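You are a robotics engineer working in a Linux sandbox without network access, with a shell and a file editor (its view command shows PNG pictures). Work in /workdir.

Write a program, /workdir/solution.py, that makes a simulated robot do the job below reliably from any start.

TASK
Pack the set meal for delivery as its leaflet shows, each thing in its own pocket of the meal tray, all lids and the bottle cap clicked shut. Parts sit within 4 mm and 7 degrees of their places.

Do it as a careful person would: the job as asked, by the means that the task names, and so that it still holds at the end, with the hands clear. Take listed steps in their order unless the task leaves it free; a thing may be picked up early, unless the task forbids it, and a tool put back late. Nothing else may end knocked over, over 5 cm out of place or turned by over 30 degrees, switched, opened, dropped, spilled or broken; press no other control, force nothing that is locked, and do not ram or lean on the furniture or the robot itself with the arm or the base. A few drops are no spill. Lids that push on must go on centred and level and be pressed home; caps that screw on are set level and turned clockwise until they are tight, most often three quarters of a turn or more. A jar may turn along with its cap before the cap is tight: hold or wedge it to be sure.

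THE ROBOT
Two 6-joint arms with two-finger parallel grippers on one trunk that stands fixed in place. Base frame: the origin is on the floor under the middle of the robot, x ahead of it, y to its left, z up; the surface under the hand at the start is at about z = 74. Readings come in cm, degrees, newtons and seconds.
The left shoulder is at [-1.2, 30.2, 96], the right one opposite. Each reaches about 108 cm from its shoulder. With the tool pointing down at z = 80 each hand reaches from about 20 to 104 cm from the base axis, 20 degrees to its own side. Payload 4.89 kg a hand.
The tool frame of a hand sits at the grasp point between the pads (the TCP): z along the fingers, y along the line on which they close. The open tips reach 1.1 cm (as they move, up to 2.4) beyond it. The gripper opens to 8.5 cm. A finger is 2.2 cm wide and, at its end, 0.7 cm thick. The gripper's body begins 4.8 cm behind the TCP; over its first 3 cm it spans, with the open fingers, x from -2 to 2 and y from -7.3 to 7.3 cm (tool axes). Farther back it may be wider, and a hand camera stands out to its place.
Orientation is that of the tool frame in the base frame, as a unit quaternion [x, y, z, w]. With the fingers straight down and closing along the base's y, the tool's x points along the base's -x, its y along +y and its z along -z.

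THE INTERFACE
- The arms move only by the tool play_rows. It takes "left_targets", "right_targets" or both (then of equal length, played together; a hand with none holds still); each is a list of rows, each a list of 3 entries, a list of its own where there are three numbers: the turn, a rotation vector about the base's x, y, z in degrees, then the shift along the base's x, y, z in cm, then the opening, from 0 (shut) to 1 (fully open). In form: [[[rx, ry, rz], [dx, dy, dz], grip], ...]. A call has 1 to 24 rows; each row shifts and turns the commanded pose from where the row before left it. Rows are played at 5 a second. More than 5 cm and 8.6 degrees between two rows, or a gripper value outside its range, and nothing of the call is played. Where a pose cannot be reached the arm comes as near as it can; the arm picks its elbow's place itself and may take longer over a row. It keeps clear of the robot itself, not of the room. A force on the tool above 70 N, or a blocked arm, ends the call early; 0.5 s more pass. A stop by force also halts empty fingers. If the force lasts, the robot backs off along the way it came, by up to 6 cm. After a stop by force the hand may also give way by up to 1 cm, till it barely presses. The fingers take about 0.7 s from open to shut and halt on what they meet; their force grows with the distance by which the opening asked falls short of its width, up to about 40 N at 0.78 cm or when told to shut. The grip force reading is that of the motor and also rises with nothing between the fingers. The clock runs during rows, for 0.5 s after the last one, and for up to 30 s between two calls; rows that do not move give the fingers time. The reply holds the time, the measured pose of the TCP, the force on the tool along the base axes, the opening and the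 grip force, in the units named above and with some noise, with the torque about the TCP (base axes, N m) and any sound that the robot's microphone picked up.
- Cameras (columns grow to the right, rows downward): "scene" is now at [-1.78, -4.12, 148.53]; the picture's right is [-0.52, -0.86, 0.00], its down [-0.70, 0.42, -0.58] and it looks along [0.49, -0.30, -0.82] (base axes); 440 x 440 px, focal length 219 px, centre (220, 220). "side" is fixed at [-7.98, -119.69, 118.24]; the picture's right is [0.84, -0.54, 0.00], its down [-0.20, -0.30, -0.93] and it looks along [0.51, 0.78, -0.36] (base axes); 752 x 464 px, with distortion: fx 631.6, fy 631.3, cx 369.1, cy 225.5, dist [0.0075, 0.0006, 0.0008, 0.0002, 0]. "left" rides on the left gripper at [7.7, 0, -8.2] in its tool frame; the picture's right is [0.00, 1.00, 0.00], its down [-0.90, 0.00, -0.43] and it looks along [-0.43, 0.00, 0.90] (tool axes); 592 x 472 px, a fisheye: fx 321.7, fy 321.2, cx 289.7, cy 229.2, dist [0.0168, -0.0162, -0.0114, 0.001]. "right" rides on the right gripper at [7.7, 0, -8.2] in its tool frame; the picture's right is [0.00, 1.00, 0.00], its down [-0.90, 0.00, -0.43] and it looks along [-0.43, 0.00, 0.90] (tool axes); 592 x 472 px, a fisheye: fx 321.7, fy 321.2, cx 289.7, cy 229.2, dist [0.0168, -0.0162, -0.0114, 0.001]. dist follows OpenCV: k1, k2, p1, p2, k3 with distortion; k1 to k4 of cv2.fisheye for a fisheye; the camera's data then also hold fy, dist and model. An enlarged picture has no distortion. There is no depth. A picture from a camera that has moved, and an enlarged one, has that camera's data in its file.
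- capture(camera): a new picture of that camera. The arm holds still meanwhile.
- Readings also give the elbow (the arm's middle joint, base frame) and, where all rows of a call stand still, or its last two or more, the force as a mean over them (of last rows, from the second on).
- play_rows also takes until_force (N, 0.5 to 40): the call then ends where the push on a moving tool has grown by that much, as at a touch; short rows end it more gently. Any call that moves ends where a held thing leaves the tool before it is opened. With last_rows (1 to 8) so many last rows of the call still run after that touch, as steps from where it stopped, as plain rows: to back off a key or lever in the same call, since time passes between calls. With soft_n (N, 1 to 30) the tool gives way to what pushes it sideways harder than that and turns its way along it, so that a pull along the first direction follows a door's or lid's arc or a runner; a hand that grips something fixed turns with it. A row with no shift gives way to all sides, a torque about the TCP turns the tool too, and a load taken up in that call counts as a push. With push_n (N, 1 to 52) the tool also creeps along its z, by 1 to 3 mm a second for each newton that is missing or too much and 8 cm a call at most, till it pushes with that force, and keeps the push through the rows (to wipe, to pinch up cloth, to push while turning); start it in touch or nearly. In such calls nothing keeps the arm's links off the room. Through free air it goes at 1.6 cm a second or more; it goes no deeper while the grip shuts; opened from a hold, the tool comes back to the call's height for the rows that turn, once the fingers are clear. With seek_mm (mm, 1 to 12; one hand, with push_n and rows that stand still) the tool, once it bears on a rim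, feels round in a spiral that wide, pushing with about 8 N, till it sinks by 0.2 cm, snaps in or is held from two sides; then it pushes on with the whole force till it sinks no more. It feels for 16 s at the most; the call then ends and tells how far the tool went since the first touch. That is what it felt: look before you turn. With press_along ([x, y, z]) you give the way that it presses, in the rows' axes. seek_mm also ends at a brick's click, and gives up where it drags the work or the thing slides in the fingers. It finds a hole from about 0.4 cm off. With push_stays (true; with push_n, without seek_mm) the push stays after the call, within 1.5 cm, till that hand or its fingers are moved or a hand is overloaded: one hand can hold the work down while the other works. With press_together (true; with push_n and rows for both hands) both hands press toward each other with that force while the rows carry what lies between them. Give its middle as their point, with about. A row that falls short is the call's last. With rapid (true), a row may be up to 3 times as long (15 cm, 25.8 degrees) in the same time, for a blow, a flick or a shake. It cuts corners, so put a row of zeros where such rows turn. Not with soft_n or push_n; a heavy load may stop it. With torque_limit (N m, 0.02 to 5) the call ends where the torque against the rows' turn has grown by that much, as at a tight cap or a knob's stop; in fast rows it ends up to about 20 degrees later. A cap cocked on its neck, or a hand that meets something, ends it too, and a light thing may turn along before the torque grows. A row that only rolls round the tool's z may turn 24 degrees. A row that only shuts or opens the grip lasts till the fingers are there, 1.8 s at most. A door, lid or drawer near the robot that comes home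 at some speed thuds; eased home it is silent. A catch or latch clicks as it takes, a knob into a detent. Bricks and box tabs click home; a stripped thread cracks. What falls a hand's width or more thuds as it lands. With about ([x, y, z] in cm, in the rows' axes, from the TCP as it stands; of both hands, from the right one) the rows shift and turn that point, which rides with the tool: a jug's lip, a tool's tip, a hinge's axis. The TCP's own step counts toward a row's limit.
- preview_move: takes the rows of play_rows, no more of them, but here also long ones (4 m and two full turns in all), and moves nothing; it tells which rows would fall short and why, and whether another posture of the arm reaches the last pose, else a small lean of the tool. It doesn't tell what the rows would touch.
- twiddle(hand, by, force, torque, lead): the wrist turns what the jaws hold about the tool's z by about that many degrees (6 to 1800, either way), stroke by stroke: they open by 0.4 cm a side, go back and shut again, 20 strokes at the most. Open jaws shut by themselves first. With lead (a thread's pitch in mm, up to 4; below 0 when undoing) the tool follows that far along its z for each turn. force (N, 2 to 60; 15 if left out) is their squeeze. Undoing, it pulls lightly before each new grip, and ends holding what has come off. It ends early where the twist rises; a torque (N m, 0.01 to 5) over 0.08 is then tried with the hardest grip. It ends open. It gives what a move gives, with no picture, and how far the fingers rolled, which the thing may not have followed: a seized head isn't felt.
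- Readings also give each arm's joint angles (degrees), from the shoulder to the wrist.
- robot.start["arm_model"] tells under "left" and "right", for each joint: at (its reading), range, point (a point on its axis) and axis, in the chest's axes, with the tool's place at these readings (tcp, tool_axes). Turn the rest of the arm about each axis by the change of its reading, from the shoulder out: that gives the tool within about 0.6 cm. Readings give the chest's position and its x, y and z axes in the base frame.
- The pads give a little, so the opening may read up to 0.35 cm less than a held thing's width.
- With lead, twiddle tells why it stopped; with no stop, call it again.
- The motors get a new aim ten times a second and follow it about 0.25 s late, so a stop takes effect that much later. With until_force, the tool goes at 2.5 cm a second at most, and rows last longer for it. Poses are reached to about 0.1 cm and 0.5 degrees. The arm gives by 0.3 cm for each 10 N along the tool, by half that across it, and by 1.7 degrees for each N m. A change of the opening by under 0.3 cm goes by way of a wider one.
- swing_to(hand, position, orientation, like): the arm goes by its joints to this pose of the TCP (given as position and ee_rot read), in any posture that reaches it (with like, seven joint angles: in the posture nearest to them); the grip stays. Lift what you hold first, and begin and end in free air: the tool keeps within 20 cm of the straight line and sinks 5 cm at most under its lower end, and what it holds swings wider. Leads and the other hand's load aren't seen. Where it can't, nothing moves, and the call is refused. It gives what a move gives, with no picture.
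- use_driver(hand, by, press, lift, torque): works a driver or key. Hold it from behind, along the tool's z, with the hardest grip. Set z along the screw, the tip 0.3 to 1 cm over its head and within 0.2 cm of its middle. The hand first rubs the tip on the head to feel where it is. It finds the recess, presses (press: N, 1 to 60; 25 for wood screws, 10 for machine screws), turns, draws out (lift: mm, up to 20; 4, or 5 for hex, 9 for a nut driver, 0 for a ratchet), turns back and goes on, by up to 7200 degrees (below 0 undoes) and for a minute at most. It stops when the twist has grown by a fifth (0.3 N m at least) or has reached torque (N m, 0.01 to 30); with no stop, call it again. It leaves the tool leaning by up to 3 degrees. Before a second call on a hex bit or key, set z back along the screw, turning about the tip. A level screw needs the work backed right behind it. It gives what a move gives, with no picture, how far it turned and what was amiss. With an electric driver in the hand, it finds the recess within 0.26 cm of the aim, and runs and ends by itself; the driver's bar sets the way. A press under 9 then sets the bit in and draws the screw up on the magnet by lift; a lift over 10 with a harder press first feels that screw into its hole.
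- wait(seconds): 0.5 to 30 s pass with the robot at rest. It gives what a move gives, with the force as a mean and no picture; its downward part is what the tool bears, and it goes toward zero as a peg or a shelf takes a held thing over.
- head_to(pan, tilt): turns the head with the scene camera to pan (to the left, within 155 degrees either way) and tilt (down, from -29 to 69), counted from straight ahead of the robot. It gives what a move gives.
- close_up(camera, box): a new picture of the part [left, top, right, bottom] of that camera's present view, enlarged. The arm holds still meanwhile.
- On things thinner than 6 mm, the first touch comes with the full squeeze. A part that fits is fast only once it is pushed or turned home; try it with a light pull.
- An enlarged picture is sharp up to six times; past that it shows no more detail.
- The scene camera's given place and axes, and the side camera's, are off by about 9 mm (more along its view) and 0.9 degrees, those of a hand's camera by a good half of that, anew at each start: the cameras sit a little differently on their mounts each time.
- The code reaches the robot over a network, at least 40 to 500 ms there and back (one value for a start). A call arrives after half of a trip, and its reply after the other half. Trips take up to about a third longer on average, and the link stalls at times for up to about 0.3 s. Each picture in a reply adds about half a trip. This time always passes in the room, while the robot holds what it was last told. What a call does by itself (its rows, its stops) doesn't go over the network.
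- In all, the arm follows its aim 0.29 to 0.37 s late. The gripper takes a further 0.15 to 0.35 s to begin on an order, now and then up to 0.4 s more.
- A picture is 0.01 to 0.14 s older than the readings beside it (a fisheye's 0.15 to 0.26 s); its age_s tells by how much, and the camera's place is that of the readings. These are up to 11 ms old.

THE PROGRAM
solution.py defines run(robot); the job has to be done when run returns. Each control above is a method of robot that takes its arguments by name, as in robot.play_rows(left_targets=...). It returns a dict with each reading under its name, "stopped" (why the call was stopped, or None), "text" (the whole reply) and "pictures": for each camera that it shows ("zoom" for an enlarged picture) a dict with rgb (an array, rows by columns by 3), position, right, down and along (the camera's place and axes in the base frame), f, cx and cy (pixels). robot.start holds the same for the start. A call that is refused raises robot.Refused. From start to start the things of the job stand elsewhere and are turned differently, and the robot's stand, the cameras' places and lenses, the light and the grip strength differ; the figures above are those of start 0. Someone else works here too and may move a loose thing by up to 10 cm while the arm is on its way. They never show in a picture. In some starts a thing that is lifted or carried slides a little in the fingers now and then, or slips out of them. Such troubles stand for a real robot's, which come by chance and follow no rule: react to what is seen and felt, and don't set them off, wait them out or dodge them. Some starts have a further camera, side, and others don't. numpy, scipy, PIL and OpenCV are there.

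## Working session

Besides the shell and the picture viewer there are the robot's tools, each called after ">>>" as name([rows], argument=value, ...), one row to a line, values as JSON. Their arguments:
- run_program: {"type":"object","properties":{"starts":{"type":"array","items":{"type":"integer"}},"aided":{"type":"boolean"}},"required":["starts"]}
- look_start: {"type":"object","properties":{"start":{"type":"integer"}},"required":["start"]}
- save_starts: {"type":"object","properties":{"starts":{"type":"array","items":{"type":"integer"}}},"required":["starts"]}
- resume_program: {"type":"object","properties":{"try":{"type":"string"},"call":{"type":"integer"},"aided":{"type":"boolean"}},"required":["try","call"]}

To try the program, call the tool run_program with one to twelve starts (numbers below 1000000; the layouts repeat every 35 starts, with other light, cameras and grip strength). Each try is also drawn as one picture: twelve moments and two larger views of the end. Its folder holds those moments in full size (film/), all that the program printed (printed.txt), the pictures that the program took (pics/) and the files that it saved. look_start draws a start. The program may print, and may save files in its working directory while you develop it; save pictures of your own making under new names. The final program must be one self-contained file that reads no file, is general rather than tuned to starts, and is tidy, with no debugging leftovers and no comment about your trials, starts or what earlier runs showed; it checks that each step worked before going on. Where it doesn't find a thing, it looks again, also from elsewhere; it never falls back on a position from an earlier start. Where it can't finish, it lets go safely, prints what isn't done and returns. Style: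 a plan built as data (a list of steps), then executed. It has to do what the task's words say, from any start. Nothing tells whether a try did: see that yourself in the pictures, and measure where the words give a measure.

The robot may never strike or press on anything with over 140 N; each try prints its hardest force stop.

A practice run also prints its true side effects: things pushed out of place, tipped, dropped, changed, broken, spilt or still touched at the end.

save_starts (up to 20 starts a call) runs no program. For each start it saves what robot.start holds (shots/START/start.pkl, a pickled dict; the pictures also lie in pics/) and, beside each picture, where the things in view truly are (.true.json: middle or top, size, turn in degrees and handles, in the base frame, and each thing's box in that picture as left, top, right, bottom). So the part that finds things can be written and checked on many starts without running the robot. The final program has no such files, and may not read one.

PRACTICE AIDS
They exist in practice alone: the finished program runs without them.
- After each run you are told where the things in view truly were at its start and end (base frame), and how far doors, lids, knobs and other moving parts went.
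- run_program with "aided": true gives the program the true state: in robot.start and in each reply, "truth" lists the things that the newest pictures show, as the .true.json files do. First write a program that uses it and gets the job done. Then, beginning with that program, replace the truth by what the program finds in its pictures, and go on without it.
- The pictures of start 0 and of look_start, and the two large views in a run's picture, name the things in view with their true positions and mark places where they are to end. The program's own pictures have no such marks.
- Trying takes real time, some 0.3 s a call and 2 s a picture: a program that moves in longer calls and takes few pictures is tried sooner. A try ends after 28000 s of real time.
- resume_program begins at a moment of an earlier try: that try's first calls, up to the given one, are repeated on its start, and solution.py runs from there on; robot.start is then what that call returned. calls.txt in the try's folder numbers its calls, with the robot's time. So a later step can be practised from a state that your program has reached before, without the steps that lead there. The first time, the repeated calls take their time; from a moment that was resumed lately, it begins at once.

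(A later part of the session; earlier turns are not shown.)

```bash
cd /workdir && cp old/final_031.py solution.py; for s in 34 33 27 26 31; do echo "#### $s"; grep -E "^==|pick|ripple|gripped|tipped|placed|!!|set down \[|     >" runs/036_start$s/log.txt | sed -E 's/ into its pocket//; s/ turn .*//; s/pick (#[0-9]+) \[[^]]*\]/pick \1/; s/\| truth.*tilt/tilt/; s/(gripped [0-9.]+).*/\1/; s/(set down \[[^]]*\]).*/\1/; s/(tipped F \[[^]]*\]).*/\1/; s/ +/ /g' | tr '\n' ' ' | sed 's/==/\n/g' | cut -c1-260; echo; done
```

```text
#### 34

 roll right lean 0  pick #16 [-0.24 0.26] 3.08 fit 0.49 tilt 0 z 74.0  gripped 4.0  set down [-0.02 0.03 -0.84]  tipped F [0.35 0.59 1.74] !! LAID roll 
 roll right lean 0  pick #24 [ 0.02 -0.02] -0.15 fit 0.49 tilt 0 z 74.0  gripped 4.0  placed #26 [59.84 0.77] [-0.06 -0.11] -0.03 fit 0.61 tilt 0 z 74.4 
 seaweed right lean 0  pick #27 [-0.05 -0.04] 1.08 fit 0.53 tilt 0 z 74.0  ripple 0.016  gripped 2.22  > 253.7 ['right hand out of reach, approached as far as the arm can: row 12 (row 12: joint 6 at its end (1 is at the shoulder); short by 0.1 cm and 5.0 degre
 seaweed right lean 0  pick #33 [-0.02 0.11] -0.46 fit 0.57 tilt 0 z 74.0  ripple 0.026  gripped 2.21  placed #35 [ 73.89 -12.85] [0.08 0.09] -0.23 fit 0.58 tilt 0 z 74.4 
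 cutlery right lean 30  pick #36 [ 0.07 -0.02] -0.03 fit 0.71 tilt 0 z 74.0  ripple 0.043  gripped 2.38 !! there is no free place for the cutlery [95.66 -8.64 77.87] 2.38  set down [ 0.1 0.01 -0.71] !! there is no free place for the cutlery 
 cutlery right lean 0  pick #42 [-0.06 -0.07] -0.08 fit 0.74 tilt 0 z 74.0  ripple 0.039  gripped 2.39  placed #44 [59.5 -5.62] [-0.09 0.06] -0.04 fit 0.72 tilt 0 z 74.4 

#### 33

 roll right lean 0  pick #17 [0.21 0.23] 2.01 fit 0.53 tilt 0 z 74.0  gripped 4.02  > 124.2 ['the right forearm leant on something, up to 28 N']  set down [ 0.09 -0. -0.43]  > 125.7 ['the right forearm leant on something, up to 28 N']  > 127.1 ['the right fore
 roll right lean 15  pick #25 [-0.01 0. ] -0.12 fit 0.35 tilt 0 z 74.0  gripped 3.99  placed #27 [ 46.45 -61.44] [ 0.13 -0.19] 0.1 fit 0.25 tilt 0 z 74.4 
 seaweed right lean 0  pick #28 [0.09 0.31] 3.33 fit 0.46 tilt 0 z 74.0  ripple 0.016  gripped 2.26 !! LAID seaweed  set down [-0.14 -0. 0.04] 
 seaweed right lean 0  pick #41 [0.03 0.15] -359.26 fit 0.48 tilt 0 z 74.0  ripple 0.010  gripped 2.19  placed #43 [ 65.78 -62.01] [-0.12 -0.15] -1.61 fit 0.56 tilt 0 z 74.4 
 cutlery right lean 0  pick #44 [0.16 0.06] 0.94 fit 0.65 tilt 0 z 74.0  ripple 0.068  gripped 2.37  set down [-0.06 0.08 -0.7 ]  tipped F [-1.13 -0.58 2.3 ] !! LAID cutlery  set down [ 0.08 -0.04 0.49]  set down [-0.12 -0.1 0.43]  set down [ 0.18 -0.01 0.51] 
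 cutlery right lean 0  pick #85 [-0.04 0.14] 0.08 fit 0.66 tilt 90 z 74.0  ripple 0.003  gripped 2.22  set down [ 0.11 0.08 -0.73]  tipped F [ 0.47 -0.68 1.29] 
 cutlery right lean 22  pick #88 [0.06 0.45] -359.38 fit 0.68 tilt 0 z 74.0  ripple 0.062  gripped 2.38  placed #90 [ 50.42 -66.29] [-0.07 0.04] 0.24 fit 0.79 tilt 0 z 74.4 

#### 27

 roll right lean 0  pick #14 [ 0.01 -0.08] -0.54 fit 0.46 tilt 0 z 74.0  gripped 3.99  set down [ 0.04 0.04 -0.91]  tipped F [ 0.04 -0.88 1.66] !! LAID roll 
 roll RELAY right lean 15  pick #22 [-0.02 -0.03] -0.26 fit 0.4 tilt 0 z 74.0  gripped 4.0  set down [ 0.08 0.03 -0.03] 
 roll right lean 0  pick #23 [-0.04 -0.14] -0.2 fit 0.5 tilt 0 z 74.0  gripped 4.01  placed #25 [ 40.12 -37.15] [-0.01 -0.08] -0.04 fit 0.55 tilt 0 z 74.4 
 seaweed right lean 0  pick #26 [0.18 0.01] -1.88 fit 0.52 tilt 0 z 74.0  ripple 0.011  gripped 2.2 !! LAID seaweed  set down [-0.03 -0.08 0.28] 
 seaweed right lean 0  pick #39 [ 0.03 -0.04] -0.91 fit 0.63 tilt 180 z 74.0  ripple 0.018  gripped 2.22  placed #41 [ 40.37 -56.71] [ 0.13 -0.08] -0.63 fit 0.55 tilt 180 z 74.4 
 cutlery right lean 0  pick #42 [0.14 0.04] 0.04 fit 0.68 tilt 0 z 74.0  ripple 0.043  gripped 2.39  > 413.4 ['the right forearm leant on something, up to 44 N', 'hardest press of base, trunk or arm so far: 44 N']  set down [ 0.03 -0. -0.38]  > 414.7 ['the rig
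 cutlery right lean 22  > 459.0 ['hardest press of base, trunk or arm so far: 49 N']  pick #50 [0.06 0.12] 0.06 fit 0.63 tilt 0 z 74.0  ripple 0.045  > 463.1 ['hardest press of base, trunk or arm so far: 49 N']  > 464.8 ['hardest press of base, trunk or arm so

#### 26

 roll right lean 0  pick #21 [0.1 0.12] -2.11 fit 0.66 tilt 0 z 74.0  gripped 4.02  set down [-0.06 -0.01 -0.9 ]  tipped F [1.05 0.06 1.9 ] !! LAID roll 
 roll right lean 0  pick #29 [-2.2 -1.95] 7.31 fit 0.24  !! the roll was not standing where it had been 
 roll right lean 0  pick #40 [ 0.01 -0. ] 0.01 fit 0.68 tilt 0 z 74.0  gripped 4.01  placed #42 [65.89 3.12] [-0.01 -0.01] -0.08 fit 0.71 tilt 0 z 74.4 
 seaweed right lean 0  pick #43 [0.22 0.03] 1.09 fit 0.54 tilt 0 z 74.0  ripple 0.008  gripped 2.23 !! LAID seaweed !! there is no free place for the seaweed [ 58.34 -20.22 79.45] 5.17  set down [ 0.02 -0.02 0.43] !! there is no free place for the seaweed !! t
 seaweed right lean 0  pick #69 [0.07 0.04] 1.12 fit 0.4   ripple 0.013  gripped 2.2  placed #71 [ 65.34 -16.49] [ 0.11 -0.02] -2.83 fit 0.6 tilt 180 z 74.4 
 cutlery right lean 0  pick #72 [0.15 0.13] 0.97 fit 0.77 tilt 0 z 74.0  ripple 0.093  gripped 2.41  set down [-0.1 -0.03 -0.68]  tipped F [1. 0.17 1.88]  > 613.2 ["right hand out of reach, approached as far as the arm can: row 6 (row 6: the arm would meet the
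 cutlery right lean 0  pick #132 [ 0.13 -0.01] -0.19 fit 0.73 tilt 90 z 74.0  ripple 0.003  gripped 2.21  set down [ 0.05 -0.07 -0.73]  tipped F [ 0.05 -0.44 1.62]  > 1212.4 ["right hand out of reach, approached as far as the arm can: row 4 (row 4: the arm wou
 cutlery right lean 0  pick #139 [-0.02 0.01] -0.07 fit 0.66 tilt 0 z 74.0  ripple 0.068  gripped 2.4  placed #141 [60.97 -1.04] [0.05 0.02] -0.16 fit 0.86 tilt 0 z 74.4 

#### 31

 roll left lean 0  pick #20 [-0.22 0.41] -1.39 fit 0.49 tilt 0 z 74.0  gripped 4.03  set down [ 0.08 -0.23 -0.9 ]  tipped F [0.41 1.19 2.62] !! LAID roll 
 roll left lean 0  pick #28 [-0.02 0.01] -0.13 fit 0.74 tilt 0 z 74.0  gripped 4.0  placed #30 [58.64 14.02] [-0.06 0.02] -0.03 fit 0.51 tilt 0 z 74.4 
 seaweed right lean 0  pick #31 [-0.23 0.28] -7.33 fit 0.69 tilt 0 z 74.0  ripple 0.006  gripped 2.19 !! LAID seaweed 
 seaweed right lean 0  pick #37 [-0.27 -0.54] -1.34 fit 0.48 tilt 0 z 74.0  ripple 0.014  gripped 2.2  placed #39 [72.57 0.1 ] [ 0. -0.13] -1.45 fit 0.44 tilt 0 z 74.4 
 cutlery RELAY right lean 48  pick #40 [-0.15 0.13] 1.05 fit 0.71 tilt 0 z 74.0  ripple 0.048  gripped 2.44  set down [-0.06 -0.01 0.01] 
 cutlery left lean 0  pick #41 [ 0.02 -0.17] -1.42 fit 0.68 tilt 0 z 74.0  ripple 0.039  gripped 2.42  set down [-0. -0.02 -0.65]  tipped F [1.11 0.27 1.94] !! LAID cutlery  set down [ 0.06 -0.12 0.12]  set down [ 0.05 -0.02 0.15] !! the cutlery slipped out of
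 cutlery left lean 0  pick #102 [0.06 0.05] 0.45 fit 0.72 tilt 90 z 74.0  ripple 0.003  gripped 2.21  set down [ 0.1 0.1 -0.71]  tipped F [0.43 0.4 0.91] 
 cutlery left lean 0  pick #105 [-0.19 -0.18] 0.32 fit 0.7 tilt 180 z 74.0  ripple 0.003  gripped 2.38  set down [-0.07 -0.08 -0.71]  tipped F [ 1.09 -0.92 2.39] 
 cutlery left lean 0  pick #108 [-0.15 -0.29] 0.12 fit 0.63 tilt 90 z 74.0  ripple 0.004  gripped 2.18  set down [-0.2 0.03 -0.69]  tipped F [-1.01 0.5 2.54] 
 cutlery left lean 0  pick #111 [-0.28 -0.24] 0.23 fit 0.7 tilt 0 z 74.0  ripple 0.055  gripped 2.4  placed #113 [58.33 7.54] [0. 0.03] -0.08 fit 0.7 tilt 0 z 74.4 
```

```bash
cd /workdir && cmp solution.py old/final_031.py && echo same && wc -l solution.py src/*.py && cat build.sh final.sh && ls runs | tail -20
```

```text
same
  2198 solution.py
   228 src/a_head.py
   200 src/b_geom.py
   272 src/c_view.py
   305 src/d_find.py
   143 src/d_find2.py
   193 src/e_arm.py
   136 src/f_room.py
   225 src/g_plan.py
   593 src/h_work.py
    25 src/z_bar.py
    64 src/z_dbg.py
    30 src/z_drop.py
    37 src/z_lid.py
    38 src/z_mix.py
    27 src/z_tip.py
  4714 total
cd /workdir; cat src/[a-h]_*.py src/z_dbg.py > core.py; cp core.py solution.py; [ -n "$1" ] && cat src/z_$1.py >> solution.py; true
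cd /workdir; cat src/[a-h]_*.py | grep -v '#dbg$' > final.py; cp final.py solution.py
030_start257
031_start25
031_start26
031_start27
031_start28
031_start29
032_start4
033_start30
033_start31
033_start32
033_start33
033_start34
034_start32
034_start33
035_start34
036_start26
036_start27
036_start31
036_start33
036_start34
```

```bash
cd /workdir && for f in src/[a-h]_*.py; do diff -u old/src_033/$(basename $f) $f; done
```

```text
--- old/src_033/a_head.py	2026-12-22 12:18:28.607245004 +0000
+++ src/a_head.py	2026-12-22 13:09:52.329883433 +0000
@@ -100,6 +100,7 @@
     see_through: bool = False
     sides: tuple = ()  # upright sections, each as long as the thing is across, by which it is spotted when it lies
     hollow: bool = False  # open at its foot, which shows as a dark middle when it stands on its head
+    lettering: tuple = ()  # a printed strip along it: its length, and the (y, z) of its two borders
 
     @property
     def narrow(self):
@@ -120,9 +121,20 @@
         return any(ring.bulge for ring in self.rings)
 
     @property
+    def bar(self):
+        """Whether it is about as high as it is wide, so that it may come to lie on any of its long faces."""
+        return abs(self.width - self.height) < 0.5
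+
+    @property
     def middle(self):
         return np.array([0, 0, self.height / 2])
 
+    def on_its_side(self):
+        """A bar as it looks after a quarter turn about its length."""
+        gain = self.width - self.height
+        rings = tuple(replace(ring, z=ring.z + gain, width=ring.width - gain) for ring in self.rings)
+        return replace(self, rings=rings)
+
     def corners(self, margin=0.0):
         """Points round its foot and its top, in its own frame."""
         rim = outline(self.length + 2 * margin, self.width and self.width + 2 * margin, step=1.5)[0]
@@ -185,9 +197,9 @@
          sides=(Face(1.8, 2.5, 3.6, BROWN), Face(4.4, 1.15, 0.9, WHITE))),
     Kind("seaweed", 5.2, 2.2, 4.5, 2.0, (2.0, 4.2), (Face(4.4, 5.1, 2.1, TEAL, 0.6), Face(2.2, 5.2, 2.2, TEAL, 0.1)),
          (Ring(4.41, 5.05, 2.15, 0.3, "far"), Ring(0.2, 5.03, 1.99, 0.3, "near")),
-         sides=(Face(2.25, 5.15, 4.45, TEAL, 0.7, out=1.1),)),
+         sides=(Face(2.25, 5.15, 4.45, TEAL, 0.7, out=1.1),), lettering=(4.0, (1.1, 0.4), (1.1, 1.1))),
     Kind("cutlery", 20.0, 2.4, 2.2, 1.3, (1.3, 2.2), (Face(2.2, 20.0, 2.4, Colour((-92, -52), (0.13, 9))),),
-         (Ring(2.15, 19.9, 2.35, 0.3),)),
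+         (Ring(2.15, 19.9, 2.35, 0.3),), lettering=(16.0, (-0.4, 2.2), (0.4, 2.2))),
     Kind("cap", 1.75, 0, 1.3, 0.2, (0.2, 1.3), (Face(1.2, 1.7, 0, RED, 0.35),),
          (Ring(1.3, 1.71, side="far"), Ring(1.3, 1.71, side="near", inside=LIGHTER), Ring(0.0, 1.74, side="near")),
          sink=1.0, sides=(Face(0.65, 1.75, 1.3, RED),), hollow=True),
--- old/src_033/d_find.py	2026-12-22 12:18:28.609833706 +0000
+++ src/d_find.py	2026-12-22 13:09:52.331305474 +0000
@@ -3,7 +3,8 @@
 # ---------------------------------------------------------------- the things
 
 LEAST_MATCH, CLEAR_MATCH = 0.3, 0.56
-LEAST_FIT, CLEAR_FIT = 0.16, 0.36
+LEAST_FIT, CLEAR_FIT, CLOSE_FIT = 0.16, 0.36, 0.45
+LEAST_RIPPLE = 0.016
 SLID_GAIN = 1.15  # a thing counts as slid in the fingers where that fits its picture so much better, or more
 
 
@@ -14,6 +15,7 @@
     yaw: float
     foot: float
     score: float = 1.0
+    blank: bool = False  # it shows no lettering where it should
 
     @property
     def pose(self):
@@ -266,6 +268,16 @@
     return kind.hollow and 2 * sum(middle < 0.7 * rim for middle, rim in reds) > len(reds)
 
 
+def lettering_ripple(view, kind, pose):
+    """How much the lightness ripples where a thing in this pose has its lettering; next to nothing on a blank face."""
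+    long, *borders = kind.lettering
+    along = np.outer(np.arange(-long / 2, long / 2, 0.1), (1, 0, 0))
+    rgb, seen = view.sample(pose.carry(np.linspace(*(along + (0, *border) for border in borders), 9)))
+    light = np.log(rgb.sum(-1) + 36).mean(0)
+    ripple = np.abs(light - ndimage.gaussian_filter1d(light, 3)) * seen.all(0)
+    return float(np.median(ripple[np.abs(along[:, 0]) > 1.3]))
+
+
 def fit_held(view, kind, pose):
     """The pose of a thing in the fingers, and its fit. It may have slid or tipped a little between the pads."""
     across, none = view.tool.axes[:, 1], np.zeros(3)
--- old/src_033/d_find2.py	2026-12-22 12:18:28.613201058 +0000
+++ src/d_find2.py	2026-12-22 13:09:52.331592374 +0000
@@ -137,4 +137,7 @@
         return lying[0][0], lying[0][1] / CLEAR_MATCH
     if pose and shows_hollow(views, kind, pose):
         pose = turned_about(kind.middle, pose, turn3("x", 180))
+    if pose and kind.sides and kind.lettering and pose.axes[2, 1] > 0.6:
+        either_way = [turned_about(kind.middle, pose, turn) for turn in turn3("y", (0, 180))]
+        pose = max(either_way, key=lambda way: sum(lettering_ripple(view, kind, way) for view in views))
     return pose, fit / CLEAR_FIT
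--- old/src_033/g_plan.py	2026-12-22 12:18:28.610506696 +0000
+++ src/g_plan.py	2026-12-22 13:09:52.331918044 +0000
@@ -6,6 +6,7 @@
 LEANS = (0, 8, -8, 15, -15, 22, -22, 30, 40, 48)
 RELEASE_GAP = 0.25  # between each pad and the thing when it is let go
 PLACE_RISE = 4.0
+TIPPING = 57.0  # a bar that leans so far over its long edge sinks onto its next face
 NEIGHBOURHOOD = 16.0  # what stands this near to a thing may be in the way of getting at it
 CRUISE = TABLE + 10.7  # on long ways an empty hand stays above the tallest loose thing, wherever that stands
 
@@ -175,6 +176,13 @@
     return lying, Pose(pose.carry(kind.middle) - lying.middle, turn3("z", bearing(pose.axes[:2, 2])))
 
 
+def tipped(load):
+    """A bar in the hand as it will lie once the hand has leaned it over its edge and let it go."""
+    edge = np.array([0, -load.span / 2, 0])
+    leaning = turned_about(edge, Pose(np.array([0, load.span, 0.7]), np.eye(3)), turn3("x", TIPPING))
+    return replace(load, pose=load.pose @ leaning.inverse())
+
+
 def stopovers(room, arm, load, origin, seat):
     """The load as it can be left at free places on the table, those on the way from origin to seat first."""
     kind = load.kind
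--- old/src_033/h_work.py	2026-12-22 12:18:28.611503817 +0000
+++ src/h_work.py	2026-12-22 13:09:52.333573506 +0000
@@ -220,16 +220,23 @@
 
     # ---- handling
 
+    def may_have_rolled(self, kind):
+        return kind.bar and kind in self.falls
+
     def measure(self, arm, thing, wary):
         """Measures a loose thing from close by, and returns how far it stands from where it was believed to be."""
-        view = arm.look()
-        seen = fit_standing(view, thing, 2.6, 8.0)
+        view, kind = arm.look(), thing.kind
+        shapes = (kind, kind.on_its_side()) if self.may_have_rolled(kind) else (kind,)
+        fits = [fit_standing(view, replace(thing, kind=shape), 2.6, 8.0) for shape in shapes]
+        seen = max(fits, key=lambda fit: fit.score)
         tag('pick', thing, seen)  #dbg
-        shift, upturned = length(seen.xy - thing.xy), shows_hollow([view], thing.kind, seen.pose)
+        shift, upturned = length(seen.xy - thing.xy), shows_hollow([view], kind, seen.pose)
         if seen.score < LEAST_FIT or upturned or (wary or shift > 1.0) and not fills_its_place(view, seen):
             self.room.loose.remove(thing)
-            raise Missing(f"the {thing.kind.name} was not standing where it had been", thing.kind, thing.xy)
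+            raise Missing(f"the {kind.name} was not standing where it had been", kind, thing.xy)
         thing.xy, thing.yaw = seen.xy, seen.yaw
+        thing.blank = bool(kind.lettering) and lettering_ripple(view, kind, seen.pose) < LEAST_RIPPLE
+        if kind.lettering: note('  ripple %.3f' % lettering_ripple(view, kind, seen.pose))  #dbg
         return shift
 
     def slide(self, thing, arm, pose, shift):
@@ -353,7 +360,7 @@
         arm.follow([arm.within_reach(arm.pose.raised(rise))], 1.5, 2)
 
     def place(self, arm, step):
-        clicks = self.link.clicks
+        clicks, gripped = self.link.clicks, arm.load.pose
         for nudge in NUDGES:
             goal = self.aim(arm, step, nudge)
             if goal and self.insert(arm, step, goal):
@@ -362,15 +369,17 @@
             print(f"{step}: it would not go home, and is gripped anew")
             return self.move_nearer(arm, self.room.seat(step))
         seat, deep = self.room.seat(step), arm.pose.place[2] < goal.place[2] + 0.25
+        # A long thing that seems to have slid in the fingers can feel deep enough with one end still on the rim.
+        least = CLOSE_FIT if seat.kind.length > 7 and length(arm.load.pose.place - gripped.place) > 0.3 else LEAST_FIT
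         self.release(arm, RELEASE_GAP, look_rise(seat.kind))
         seen = fit_standing(arm.look(), seat, 0.8, 6.0)
         tag('placed', seat, seen)  #dbg
-        if not (self.link.clicks > clicks if step.onto else deep and seen.score > LEAST_FIT):
+        if not (self.link.clicks > clicks if step.onto else deep and seen.score > least):
             raise Missing(f"the {step.kind} may not be in its place", seat.kind, seat.xy, True)
         self.room.done.append(step)
 
-    def set_down(self, arm, stops):
-        """Leaves the load on the table, at the first of these places, and returns it as it then stands."""
+    def touch_down(self, arm, stops):
+        """Lowers the load onto the table, at the first of these places, and returns it as it then stands."""
         load, stop = arm.load, next(stops, None)
         if not stop:
             raise Trouble(f"there is no free place for the {load.kind.name}")
@@ -379,9 +388,28 @@
         self.travel(arm, goal.raised(2.0))
         arm.lower(goal.place[2] - 1.0, 4.0, 0.25)
         felt('set down', arm, goal)  #dbg
-        self.release(arm, 0.7, look_rise(load.kind))
         return stop
 
+    def set_down(self, arm, stops):
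+        stop = self.touch_down(arm, stops)
+        self.release(arm, 0.7, look_rise(stop.kind))
+        return stop
+
+    def tip_over(self, arm, seat):
+        """Gives a bar a quarter turn: leans it over its edge on the table, and draws the fingers out from under it."""
+        room, arm.load = self.room, tipped(arm.load)
+
+        def handy(stop):
+            outward = (stop.pose @ arm.load.pose.inverse()).axes[:2, 2] @ heading(bearing(stop.xy - arm.base[:2]))
+            return outward > 0.5 and best_grasp(room, self.arms, stop, seat)
+
+        stop = self.touch_down(arm, filter(handy, stopovers(room, arm, arm.load, arm.pose.place[:2], seat)))
+        self.release(arm, RELEASE_GAP, 0.1)
+        note('  tipped F', arm.force, arm.pose.place); arm.look()  #dbg
+        arm.follow([arm.pose.shifted(-7.0 * arm.pose.axes[:, 2])], 1.0)
+        arm.look()  #dbg
+        room.loose.append(stop)
+
     def let_go(self, arm, seat):
         """Frees the hand after a mishap: a load goes onto the table nearby, and the fingers leave what they touch."""
         with suppress(Trouble):
@@ -494,7 +522,7 @@
             centre, enough = self.rescue(kind, pose, room.seat(step)), LEAST_SURENESS
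 
     def attempt(self, step, wary):
-        """Packs the step's thing or, if no single grasp will do for that, moves it to a better place."""
+        """Packs the step's thing or, if no single grasp will do for that, turns it or moves it to a better place."""
         room, seat = self.room, self.room.seat(step)
         things = [thing for thing in room.loose if thing.kind is seat.kind]
         direct = [grasp for grasp in (best_grasp(room, self.arms, thing, seat) for thing in things) if grasp]
@@ -506,7 +534,9 @@
         note('==', step, 'RELAY' * (not direct), arm.hand, 'lean %.0f' % grasp.pose.lean, 'turn %.0f' % grasp.pose.yaw, grasp.pose.place, 'cost %.2f' % grasp.cost, 't', self.link.reading['time_s'])  #dbg
         if self.pick(grasp, wary):
             with self.carrying(arm, seat):
-                if direct:
+                if self.may_have_rolled(seat.kind) and (grasp.thing.blank or arm.width < grasp.span - 0.12):
+                    self.tip_over(arm, seat)
+                elif direct:
                     self.place(arm, step)
                 else:
                     self.move_nearer(arm, seat)
```

```bash
cd /workdir && cat src/a_head.py src/e_arm.py
```

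```text
"""Pack the set meal into its tray, in the order that the leaflet shows.

Lengths are in cm, angles in degrees, forces in N, all in the robot's base frame.
"""
from contextlib import contextmanager, suppress
from copy import copy, deepcopy
from dataclasses import dataclass, replace
from functools import cache
from itertools import product

import cv2
import numpy as np
from scipy import ndimage
from scipy.optimize import least_squares
from scipy.spatial.transform import Rotation

HANDS = ("left", "right")
TABLE = 74.0

# The tray in its own frame: x to the right and y away from someone who reads its lettering.
TRAY_SIZE = (30.0, 25.3)
TRAY_TOP = 1.6
TRAY_CORNER = 0.9
POCKET_FLOOR = 0.4


@dataclass(frozen=True)
class Pocket:
    x: float
    y: float
    length: float
    width: float = 0.0  # 0 for a round pocket
    turn: float = 0.0


POCKETS = {
    "kimchi": Pocket(-10.8, 8.95, 4.86),
    "radish": Pocket(-3.6, 8.95, 4.86),
    "spinach": Pocket(3.6, 8.95, 4.86),
    "beans": Pocket(10.8, 8.95, 4.86),
    "carrot": Pocket(11.6, 1.35, 4.86),
    "rice": Pocket(-9.0, 1.35, 9.88, 5.08),
    "omelette": Pocket(2.6, 1.35, 9.88, 5.08),
    "roll": Pocket(-7.2, -5.45, 13.48, 4.28),
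    "yoghurt": Pocket(3.5, -5.45, 3.95),
    "soy": Pocket(8.2, -5.45, 2.55),
    "seaweed": Pocket(12.4, -6.05, 5.39, 2.45, 90.0),
    "cutlery": Pocket(-3.0, -10.45, 20.39, 2.68),
}


@dataclass(frozen=True)
class Colour:
    """Ranges of hue, saturation, lightness against the table's, and share of the table's own tint."""
    hue: tuple = None
    saturation: tuple = (-9, 9)
    light: tuple = (-9, 9)
    tint: tuple = (-9, 9)


@dataclass(frozen=True)
class Face:
    """A level section of a thing by which it is spotted."""
    z: float
    length: float
    width: float
    colour: Colour
    crisp: float = 0.5  # how much its outline counts against its colour
    apart: float = 1.0  # how surely that colour is absent round it
    out: float = 0.0  # of an upright section: how far it lies in front of the thing's axis


ANY, LIGHTER, DARKER = 0, 1, -1


@dataclass(frozen=True)
class Ring:
    """A level edge by which a thing is measured; `side` says where it shows: "near", "far" or "all"."""
    z: float
    length: float
    width: float = 0.0
    corner: float = 0.0
    side: str = "all"
    inside: int = ANY  # how it looks inside the ring, against outside
    bulge: float = 0.0  # the radius of a rounded edge that has this ring as its core


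@dataclass(frozen=True)
class Kind:
    name: str
    length: float
    width: float  # 0 for a round thing
    height: float
    hold: float  # height of the fingertips over its foot
    widest: tuple  # the heights between which the pads touch it
    faces: tuple
    rings: tuple
    count: int = 1
    sink: float = TRAY_TOP - POCKET_FLOOR  # how far it goes down into its pocket, or over what it closes
    see_through: bool = False
    sides: tuple = ()  # upright sections, each as long as the thing is across, by which it is spotted when it lies
    hollow: bool = False  # open at its foot, which shows as a dark middle when it stands on its head
    lettering: tuple = ()  # a printed strip along it: its length, and the (y, z) of its two borders

    @property
    def narrow(self):
        return self.width or self.length

    @property
    def slender(self):
        return self.height > self.narrow

    @property
    def stubby(self):
        """Whether it is a box that also fits between the fingers lengthwise."""
        return 0 < self.width and self.length < 7

    @property
    def rounded(self):
        """Whether it looks the same however it has rolled about its length."""
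        return any(ring.bulge for ring in self.rings)

    @property
    def bar(self):
        """Whether it is about as high as it is wide, so that it may come to lie on any of its long faces."""
        return abs(self.width - self.height) < 0.5

    @property
    def middle(self):
        return np.array([0, 0, self.height / 2])

    def on_its_side(self):
        """A bar as it looks after a quarter turn about its length."""
        gain = self.width - self.height
        rings = tuple(replace(ring, z=ring.z + gain, width=ring.width - gain) for ring in self.rings)
        return replace(self, rings=rings)

    def corners(self, margin=0.0):
        """Points round its foot and its top, in its own frame."""
        rim = outline(self.length + 2 * margin, self.width and self.width + 2 * margin, step=1.5)[0]
        return np.vstack([lift3(rim, 0.0), lift3(rim, self.height + margin)])

    def span(self, turn):
        """Its width between fingers that stand at this turn from its long axis."""
        return self.width if self.width and abs(wrap(turn, 180)) < 60 else self.length


def cup(name, colour):
    rings = (Ring(3.8, 5.17, inside=LIGHTER), Ring(3.79, 4.855, inside=DARKER),
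             Ring(3.25, 4.99, side="near", inside=LIGHTER), Ring(0.15, 4.4, side="near"))
    sides = (Face(1.7, 4.7, 3.3, colour, 0.5, 0.5), Face(3.52, 2.6, 0.56, WHITE, 0.3, out=2.4))
    return Kind(name, 5.1, 0, 3.8, 1.8, (3.0, 3.8), (Face(3.8, 4.9, 0, colour),), rings, sides=sides)


def tub(name, colour):
    rings = (Ring(3.8, 10.08, 5.255, 0.6, inside=LIGHTER), Ring(3.76, 9.79, 4.995, 0.5, inside=DARKER))
    return Kind(name, 10.0, 5.2, 3.8, 1.8, (3.0, 3.8), (Face(3.8, 10.0, 5.2, colour),), rings)


def lid(name, long, wide, count):
    def ring(z, less, side, inside):
        return Ring(z, long - less, wide and wide - less, 0.15, side, inside)

    smoky = Colour(tint=(-0.3, 0.9), saturation=(-1, 0.27), light=(-0.5, 0.45))
    rings = (ring(1.0, 0.02, "far", ANY), ring(0.85, 0.14, "far", DARKER),
             ring(0.81, 0.0, "near", LIGHTER), ring(0.05, 0.06, "near", DARKER))
    return Kind(name, long, wide, 1.0, 0.15, (0.0, 1.0), (Face(1.0, long, wide, smoky, 0.8, 0.0),), rings,
                count=count, sink=0.8, see_through=True)


PALE = Colour(saturation=(-1, 0.13), light=(0.04, 9), tint=(-9, 0.5))
DARK = Colour(saturation=(-1, 0.3), light=(-9, -0.25), tint=(-9, 0.4))
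GLOSSY_DARK = replace(DARK, light=(-9, 0.0))
BROWN = replace(GLOSSY_DARK, saturation=(-1, 0.5))
WHITE = Colour(saturation=(-1, 0.2), light=(-0.05, 9), tint=(-9, 0.6))
PINK = Colour((-60, 20), (0.04, 0.6), (-0.5, 9))
TEAL = Colour((167, 205), (0.2, 9))
RED = Colour((-25, 20), (0.25, 9))
KINDS = {kind.name: kind for kind in (
    cup("kimchi", Colour((-39, -5), (0.25, 9))),
    cup("carrot", Colour((-73, -39), (0.25, 9))),
    cup("radish", Colour((-105, -73), (0.25, 9))),
    cup("spinach", Colour((-155, -107), (0.25, 9))),
    cup("beans", DARK),
    tub("rice", PALE),
    tub("omelette", Colour((-115, -55), (0.07, 0.45), (-0.05, 9))),
    lid("cup lid", 5.7, 0, 5),
    lid("tub lid", 10.68, 5.88, 2),
    Kind("roll", 12.8, 4.0, 3.8, 1.5, (1.5, 2.6), (Face(2.8, 12.6, 3.8, PALE, 0.3, 0.7),),
         (Ring(2.47, 10.2, 1.4, side="far", bulge=1.3),)),
    Kind("yoghurt", 3.8, 0, 7.5, 3.2, (3.2, 5.3), (Face(7.5, 2.4, 0, Colour((-170, -125), (0.45, 9))),),
         (Ring(7.52, 2.42), Ring(0.16, 3.78, side="near")),
         sides=(Face(2.7, 3.9, 5.4, PINK), Face(6.9, 2.4, 1.2, PINK))),
    Kind("soy", 2.4, 0, 5.0, 1.6, (1.6, 3.2), (Face(2.2, 2.5, 0, GLOSSY_DARK, 0.05, 0.5), Face(4.8, 1.2, 0, WHITE)),
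         (Ring(4.83, 1.09), Ring(3.95, 1.13, side="near", inside=LIGHTER),
          Ring(3.45, 2.41), Ring(0.0, 2.42, side="near")),
         sides=(Face(1.8, 2.5, 3.6, BROWN), Face(4.4, 1.15, 0.9, WHITE))),
    Kind("seaweed", 5.2, 2.2, 4.5, 2.0, (2.0, 4.2), (Face(4.4, 5.1, 2.1, TEAL, 0.6), Face(2.2, 5.2, 2.2, TEAL, 0.1)),
         (Ring(4.41, 5.05, 2.15, 0.3, "far"), Ring(0.2, 5.03, 1.99, 0.3, "near")),
         sides=(Face(2.25, 5.15, 4.45, TEAL, 0.7, out=1.1),), lettering=(4.0, (1.1, 0.4), (1.1, 1.1))),
    Kind("cutlery", 20.0, 2.4, 2.2, 1.3, (1.3, 2.2), (Face(2.2, 20.0, 2.4, Colour((-92, -52), (0.13, 9))),),
         (Ring(2.15, 19.9, 2.35, 0.3),), lettering=(16.0, (-0.4, 2.2), (0.4, 2.2))),
    Kind("cap", 1.75, 0, 1.3, 0.2, (0.2, 1.3), (Face(1.2, 1.7, 0, RED, 0.35),),
         (Ring(1.3, 1.71, side="far"), Ring(1.3, 1.71, side="near", inside=LIGHTER), Ring(0.0, 1.74, side="near")),
         sink=1.0, sides=(Face(0.65, 1.75, 1.3, RED),), hollow=True),
)}


@dataclass(frozen=True)
class Step:
    """Put a thing of this kind into its pocket, or press it onto the packed thing named by `onto`."""
    kind: str
    onto: str = ""

    def __str__(self):
        return f"{self.kind} onto {self.onto}" if self.onto else f"{self.kind} into its pocket"


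CUPS, TUBS = ("kimchi", "radish", "spinach", "beans", "carrot"), ("rice", "omelette")
PLAN = [
    *(Step(name) for name in CUPS),
    *(Step("cup lid", onto=name) for name in CUPS),
    *(Step(name) for name in TUBS),
    *(Step("tub lid", onto=name) for name in TUBS),
    *(Step(name) for name in ("roll", "yoghurt", "soy", "seaweed")),
    Step("cap", onto="soy"),
    Step("cutlery"),
]


# ---------------------------------------------------------------- the arms

ROW_SHIFT, ROW_TURN, MOST_ROWS = 4.4, 8.0, 24
STILL = (np.zeros(3), np.zeros(3))


@dataclass
class Load:
    """A thing in the hand: its pose in the tool frame, and its width between the pads."""
    kind: Kind
    pose: Pose
    span: float


class Link:
    """The robot, its newest readings and the clicks heard so far."""

    def __init__(self, robot):
        self.robot, self.reading, self.clicks = robot, robot.start, 0

    def call(self, control, **arguments):
        try:
            self.reading = getattr(self.robot, control)(**arguments)
        except self.robot.Refused as refusal:
            raise Trouble(f"{control} was refused: {refusal}") from refusal
        self.clicks += any(word in str(self.reading.get("heard")) for word in ("snap", "click"))
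        odd(self.reading, arguments)  #dbg
        return self.reading


class Arm:
    """One arm: what it can reach, and its moves."""

    def __init__(self, link, hand):
        self.link, self.hand = link, hand
        self.mount, self.cast, self.calibrated = np.zeros(6), np.zeros(2), False
        self.bias = np.zeros(3)  # added to its readings, so that both arms agree on where things are
        self.opening, self.load = FULL_OPENING, None
        self.course = np.zeros(2)  # the way it last went over the table, as a vector no longer than 1
        self.shunned = []  # poses that it has failed to get to
        start = link.robot.start
        self.first_view = View(start, hand, self.pose)
        model = start["arm_model"][hand]
        points, axes = np.array(model["point"]) + start["chest position"], np.array(model["axis"])
        across = axes[1]
        self.base = lift3(points[0, :2], points[1, 2])
        self.upper, self.fore = (length(np.cross(points[b] - points[a], across)) for a, b in ((1, 3), (3, 4)))
        self.wrist_step = abs((points[6] - points[5]) @ axes[5])
        self.tool_length = abs((np.add(model["tcp"], start["chest position"]) - points[5]) @ axes[6])
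        self.offset = (points[5] - self.base) @ across

    @property
    def pose(self):
        reading = self.link.reading
        return Pose(self.bias + reading[self.hand + "_position"],
                    Rotation.from_quat(reading[self.hand + "_ee_rot"]).as_matrix())

    @property
    def width(self):
        return self.link.reading[self.hand + "_opening"]

    @property
    def force(self):
        reading = self.link.reading
        return np.array(reading.get(self.hand + "_mean force", reading[self.hand + "_wrist_force"]), float)

    def posture(self, pose):
        """For tool poses: the reach to spare, the last and the first joint's angles, and the joints' places."""
        along, ahead_axis = pose.axes[..., 2], pose.axes[..., 0]
        wrist = pose.place - self.tool_length * along
        radius = np.maximum(length(wrist[..., :2] - self.base[:2]), abs(self.offset) + 0.01)
        swing = bearing(wrist - self.base) - np.degrees(np.arcsin(self.offset / radius))
        out, across = lift3(heading(swing), 0.0), lift3(heading(swing + 90), 0.0)
        step = np.cross(along, across)
        step /= length(step)[..., None]
        bend = wrist - self.wrist_step * step
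        ahead, up = ((bend - self.base) * out).sum(-1), bend[..., 2] - self.base[2]
        span = np.hypot(ahead, up)
        spare = np.minimum(self.upper + self.fore - 0.3 - span, np.minimum(span - 17.0, ahead - 6.0))
        roll = np.degrees(np.arctan2((np.cross(ahead_axis, step) * along).sum(-1), -(step * ahead_axis).sum(-1)))
        rise = np.arctan2(up, ahead) + np.arccos(
            np.clip((self.upper ** 2 + span ** 2 - self.fore ** 2) / (2 * self.upper * span), -1, 1))
        elbow = self.base + self.upper * (out * np.cos(rise)[..., None] + np.multiply.outer(np.sin(rise), (0, 0, 1)))
        return spare, roll, swing, np.stack([elbow, bend - self.offset * across, bend, wrist], -2)

    def body(self, poses, opening, load):
        """The hand, the load and the arm at these tool poses, as points with their radii."""
        points, radii = hand_shape(round(opening, 1))
        if load:
            corners = load.pose.carry(load.kind.corners())
            points, radii = np.vstack([points, corners]), np.r_[radii, np.zeros(len(corners))]
        points = poses.place[..., None, :] + points @ poses.axes.swapaxes(-1, -2)
        balls = ARM_BLEND @ self.posture(poses)[3]
        return np.concatenate([points, balls], -2), np.r_[radii, np.full(len(ARM_BLEND), 6.0)]

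    def reaches(self, pose):
        spare, roll = self.posture(pose)[:2]
        return bool(spare > 0 and abs(roll) < 172)

    def within_reach(self, pose):
        """The pose, drawn toward the middle of the arm's range as far as it takes to reach it."""
        offset = lift3(pose.place[..., :2] - self.base[:2], 0.0)
        way = offset * (np.sign(58.0 - length(offset)) / length(offset))[..., None]
        for _ in range(20):
            spare = self.posture(pose)[0]
            if np.all(spare > 0):
                break
            pose = pose.shifted(way * np.where(spare > 0, 0, np.minimum(0.1 - spare, 4.0))[..., None])
        return pose

    def polar(self, pose):
        """Radius and bearing from the arm's base, the yaw that does not wind the wrist past its stop, and the lean."""
        offset, swing = pose.place[:2] - self.base[:2], self.posture(pose)[2]
        return np.array([length(offset), bearing(offset), swing + wrap(pose.yaw - swing), pose.lean])

    def strides(self, goal, stride):
        """How many rows the way to a pose takes."""
        a, b = self.polar(self.pose), self.polar(goal)
        way = np.hypot(max(a[0], b[0]) * np.radians(b[1] - a[1]), b[0] - a[0])
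        return int(np.ceil(max(way / stride, length(b[2:] - a[2:]) / 7.5, 1)))

    def arcs(self, goal, stride, bends):
        """Level ways to a pose round the arm's base, one for each (bow, swerve) by which it is bent aside."""
        start, share = self.pose, np.linspace(0, 1, self.strides(goal, stride) + 1)
        radius, angle, yaw, lean = np.linspace(self.polar(start), self.polar(goal), len(share)).T
        aside = np.multiply.outer(bends @ np.sin(np.pi * np.outer((1, 2), share)),
                                  heading(bearing(goal.place - start.place) + 90))
        offset = radius[:, None] * heading(angle) + aside
        return Pose.of(lift3(self.base[:2] + offset, goal.place[2]), yaw + bearing(offset) - angle, lean)

    def rows_through(self, poses, stride=ROW_SHIFT):
        rows, last = [], self.pose
        for pose in poses:
            shift = pose.place - last.place
            turn = Rotation.from_matrix(pose.axes @ last.axes.T).as_rotvec(degrees=True)
            count = int(np.ceil(max(length(shift) / stride, length(turn) / ROW_TURN, 1)))
            rows += [(turn / count, shift / count)] * count
            last = pose
        return rows

    def play(self, rows, **options):
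        """Plays (turn, shift) rows with the present grip, as far as the arm reaches; returns what stopped them."""
        grip = min(self.opening / FULL_OPENING, 1.0)
        rows = [[np.round(turn, 4).tolist(), np.round(shift, 4).tolist(), grip] for turn, shift in rows]
        for first in range(0, len(rows), MOST_ROWS):
            before = self.pose.place[:2]
            reply = self.link.call("play_rows", **{self.hand + "_targets": rows[first:first + MOST_ROWS]}, **options)
            shift = self.pose.place[:2] - before
            self.course = shift / max(length(shift), 5.0)
            if self.load and (self.width < self.load.span - 0.6 or "left the tool" in str(reply["stopped"])):
                name, self.load = self.load.kind.name, None
                raise Trouble(f"the {name} slipped out of the fingers")
            if reply["stopped"] or "out of reach" in reply["text"]:
                return reply["stopped"]
        return None

    def follow(self, poses, stride=ROW_SHIFT, rest=1):
        """Moves through free air and comes to rest. If it is held up, it goes back a part of the way."""
        stopped = self.play(self.rows_through(poses, stride) + [STILL] * rest)
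        if stopped or self.pose.apart(poses[-1]) > 2.0:
            self.shunned.append(poses[-1])
            passed = poses[:self.pose.apart(Pose.stack(poses)).argmin()]
            self.play(self.rows_through(passed[::-1][:8], stride))
            raise Trouble(f"the {self.hand} arm did not get through ({stopped or 'out of reach'})")

    def settle(self, goal, tolerance):
        """Moves straight to a pose nearby, and again until the joints' coarse steps leave it within the tolerance."""
        for _ in range(5):
            pose = self.pose
            turned = np.abs(Rotation.from_matrix(goal.axes @ pose.axes.T).as_rotvec(degrees=True)).max() > 0.32
            if not turned and (np.abs(goal.place - pose.place) < (tolerance, tolerance, 0.11)).all():
                return
            self.follow([goal if turned else Pose(goal.place, pose.axes)], 2.0, 0)

    def feel(self, goal, force, stride):
        """Goes straight to a pose, or until something pushes back; says whether it did."""
        return bool(self.play(self.rows_through([goal], stride), until_force=force))

    def lower(self, z, force, stride):
        return self.feel(self.pose.at_height(z), force, stride)

    def set_opening(self, opening):
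        self.opening = opening
        self.play([STILL])

    def look(self):
        reply = self.link.robot.capture(camera=self.hand)
        picture = reply["pictures"][self.hand]
        picture["position"] = self.bias + picture["position"]
        keep(self, reply)  #dbg
        return View(reply, self.hand, self.pose, self.width, self.mount, self.cast)
```

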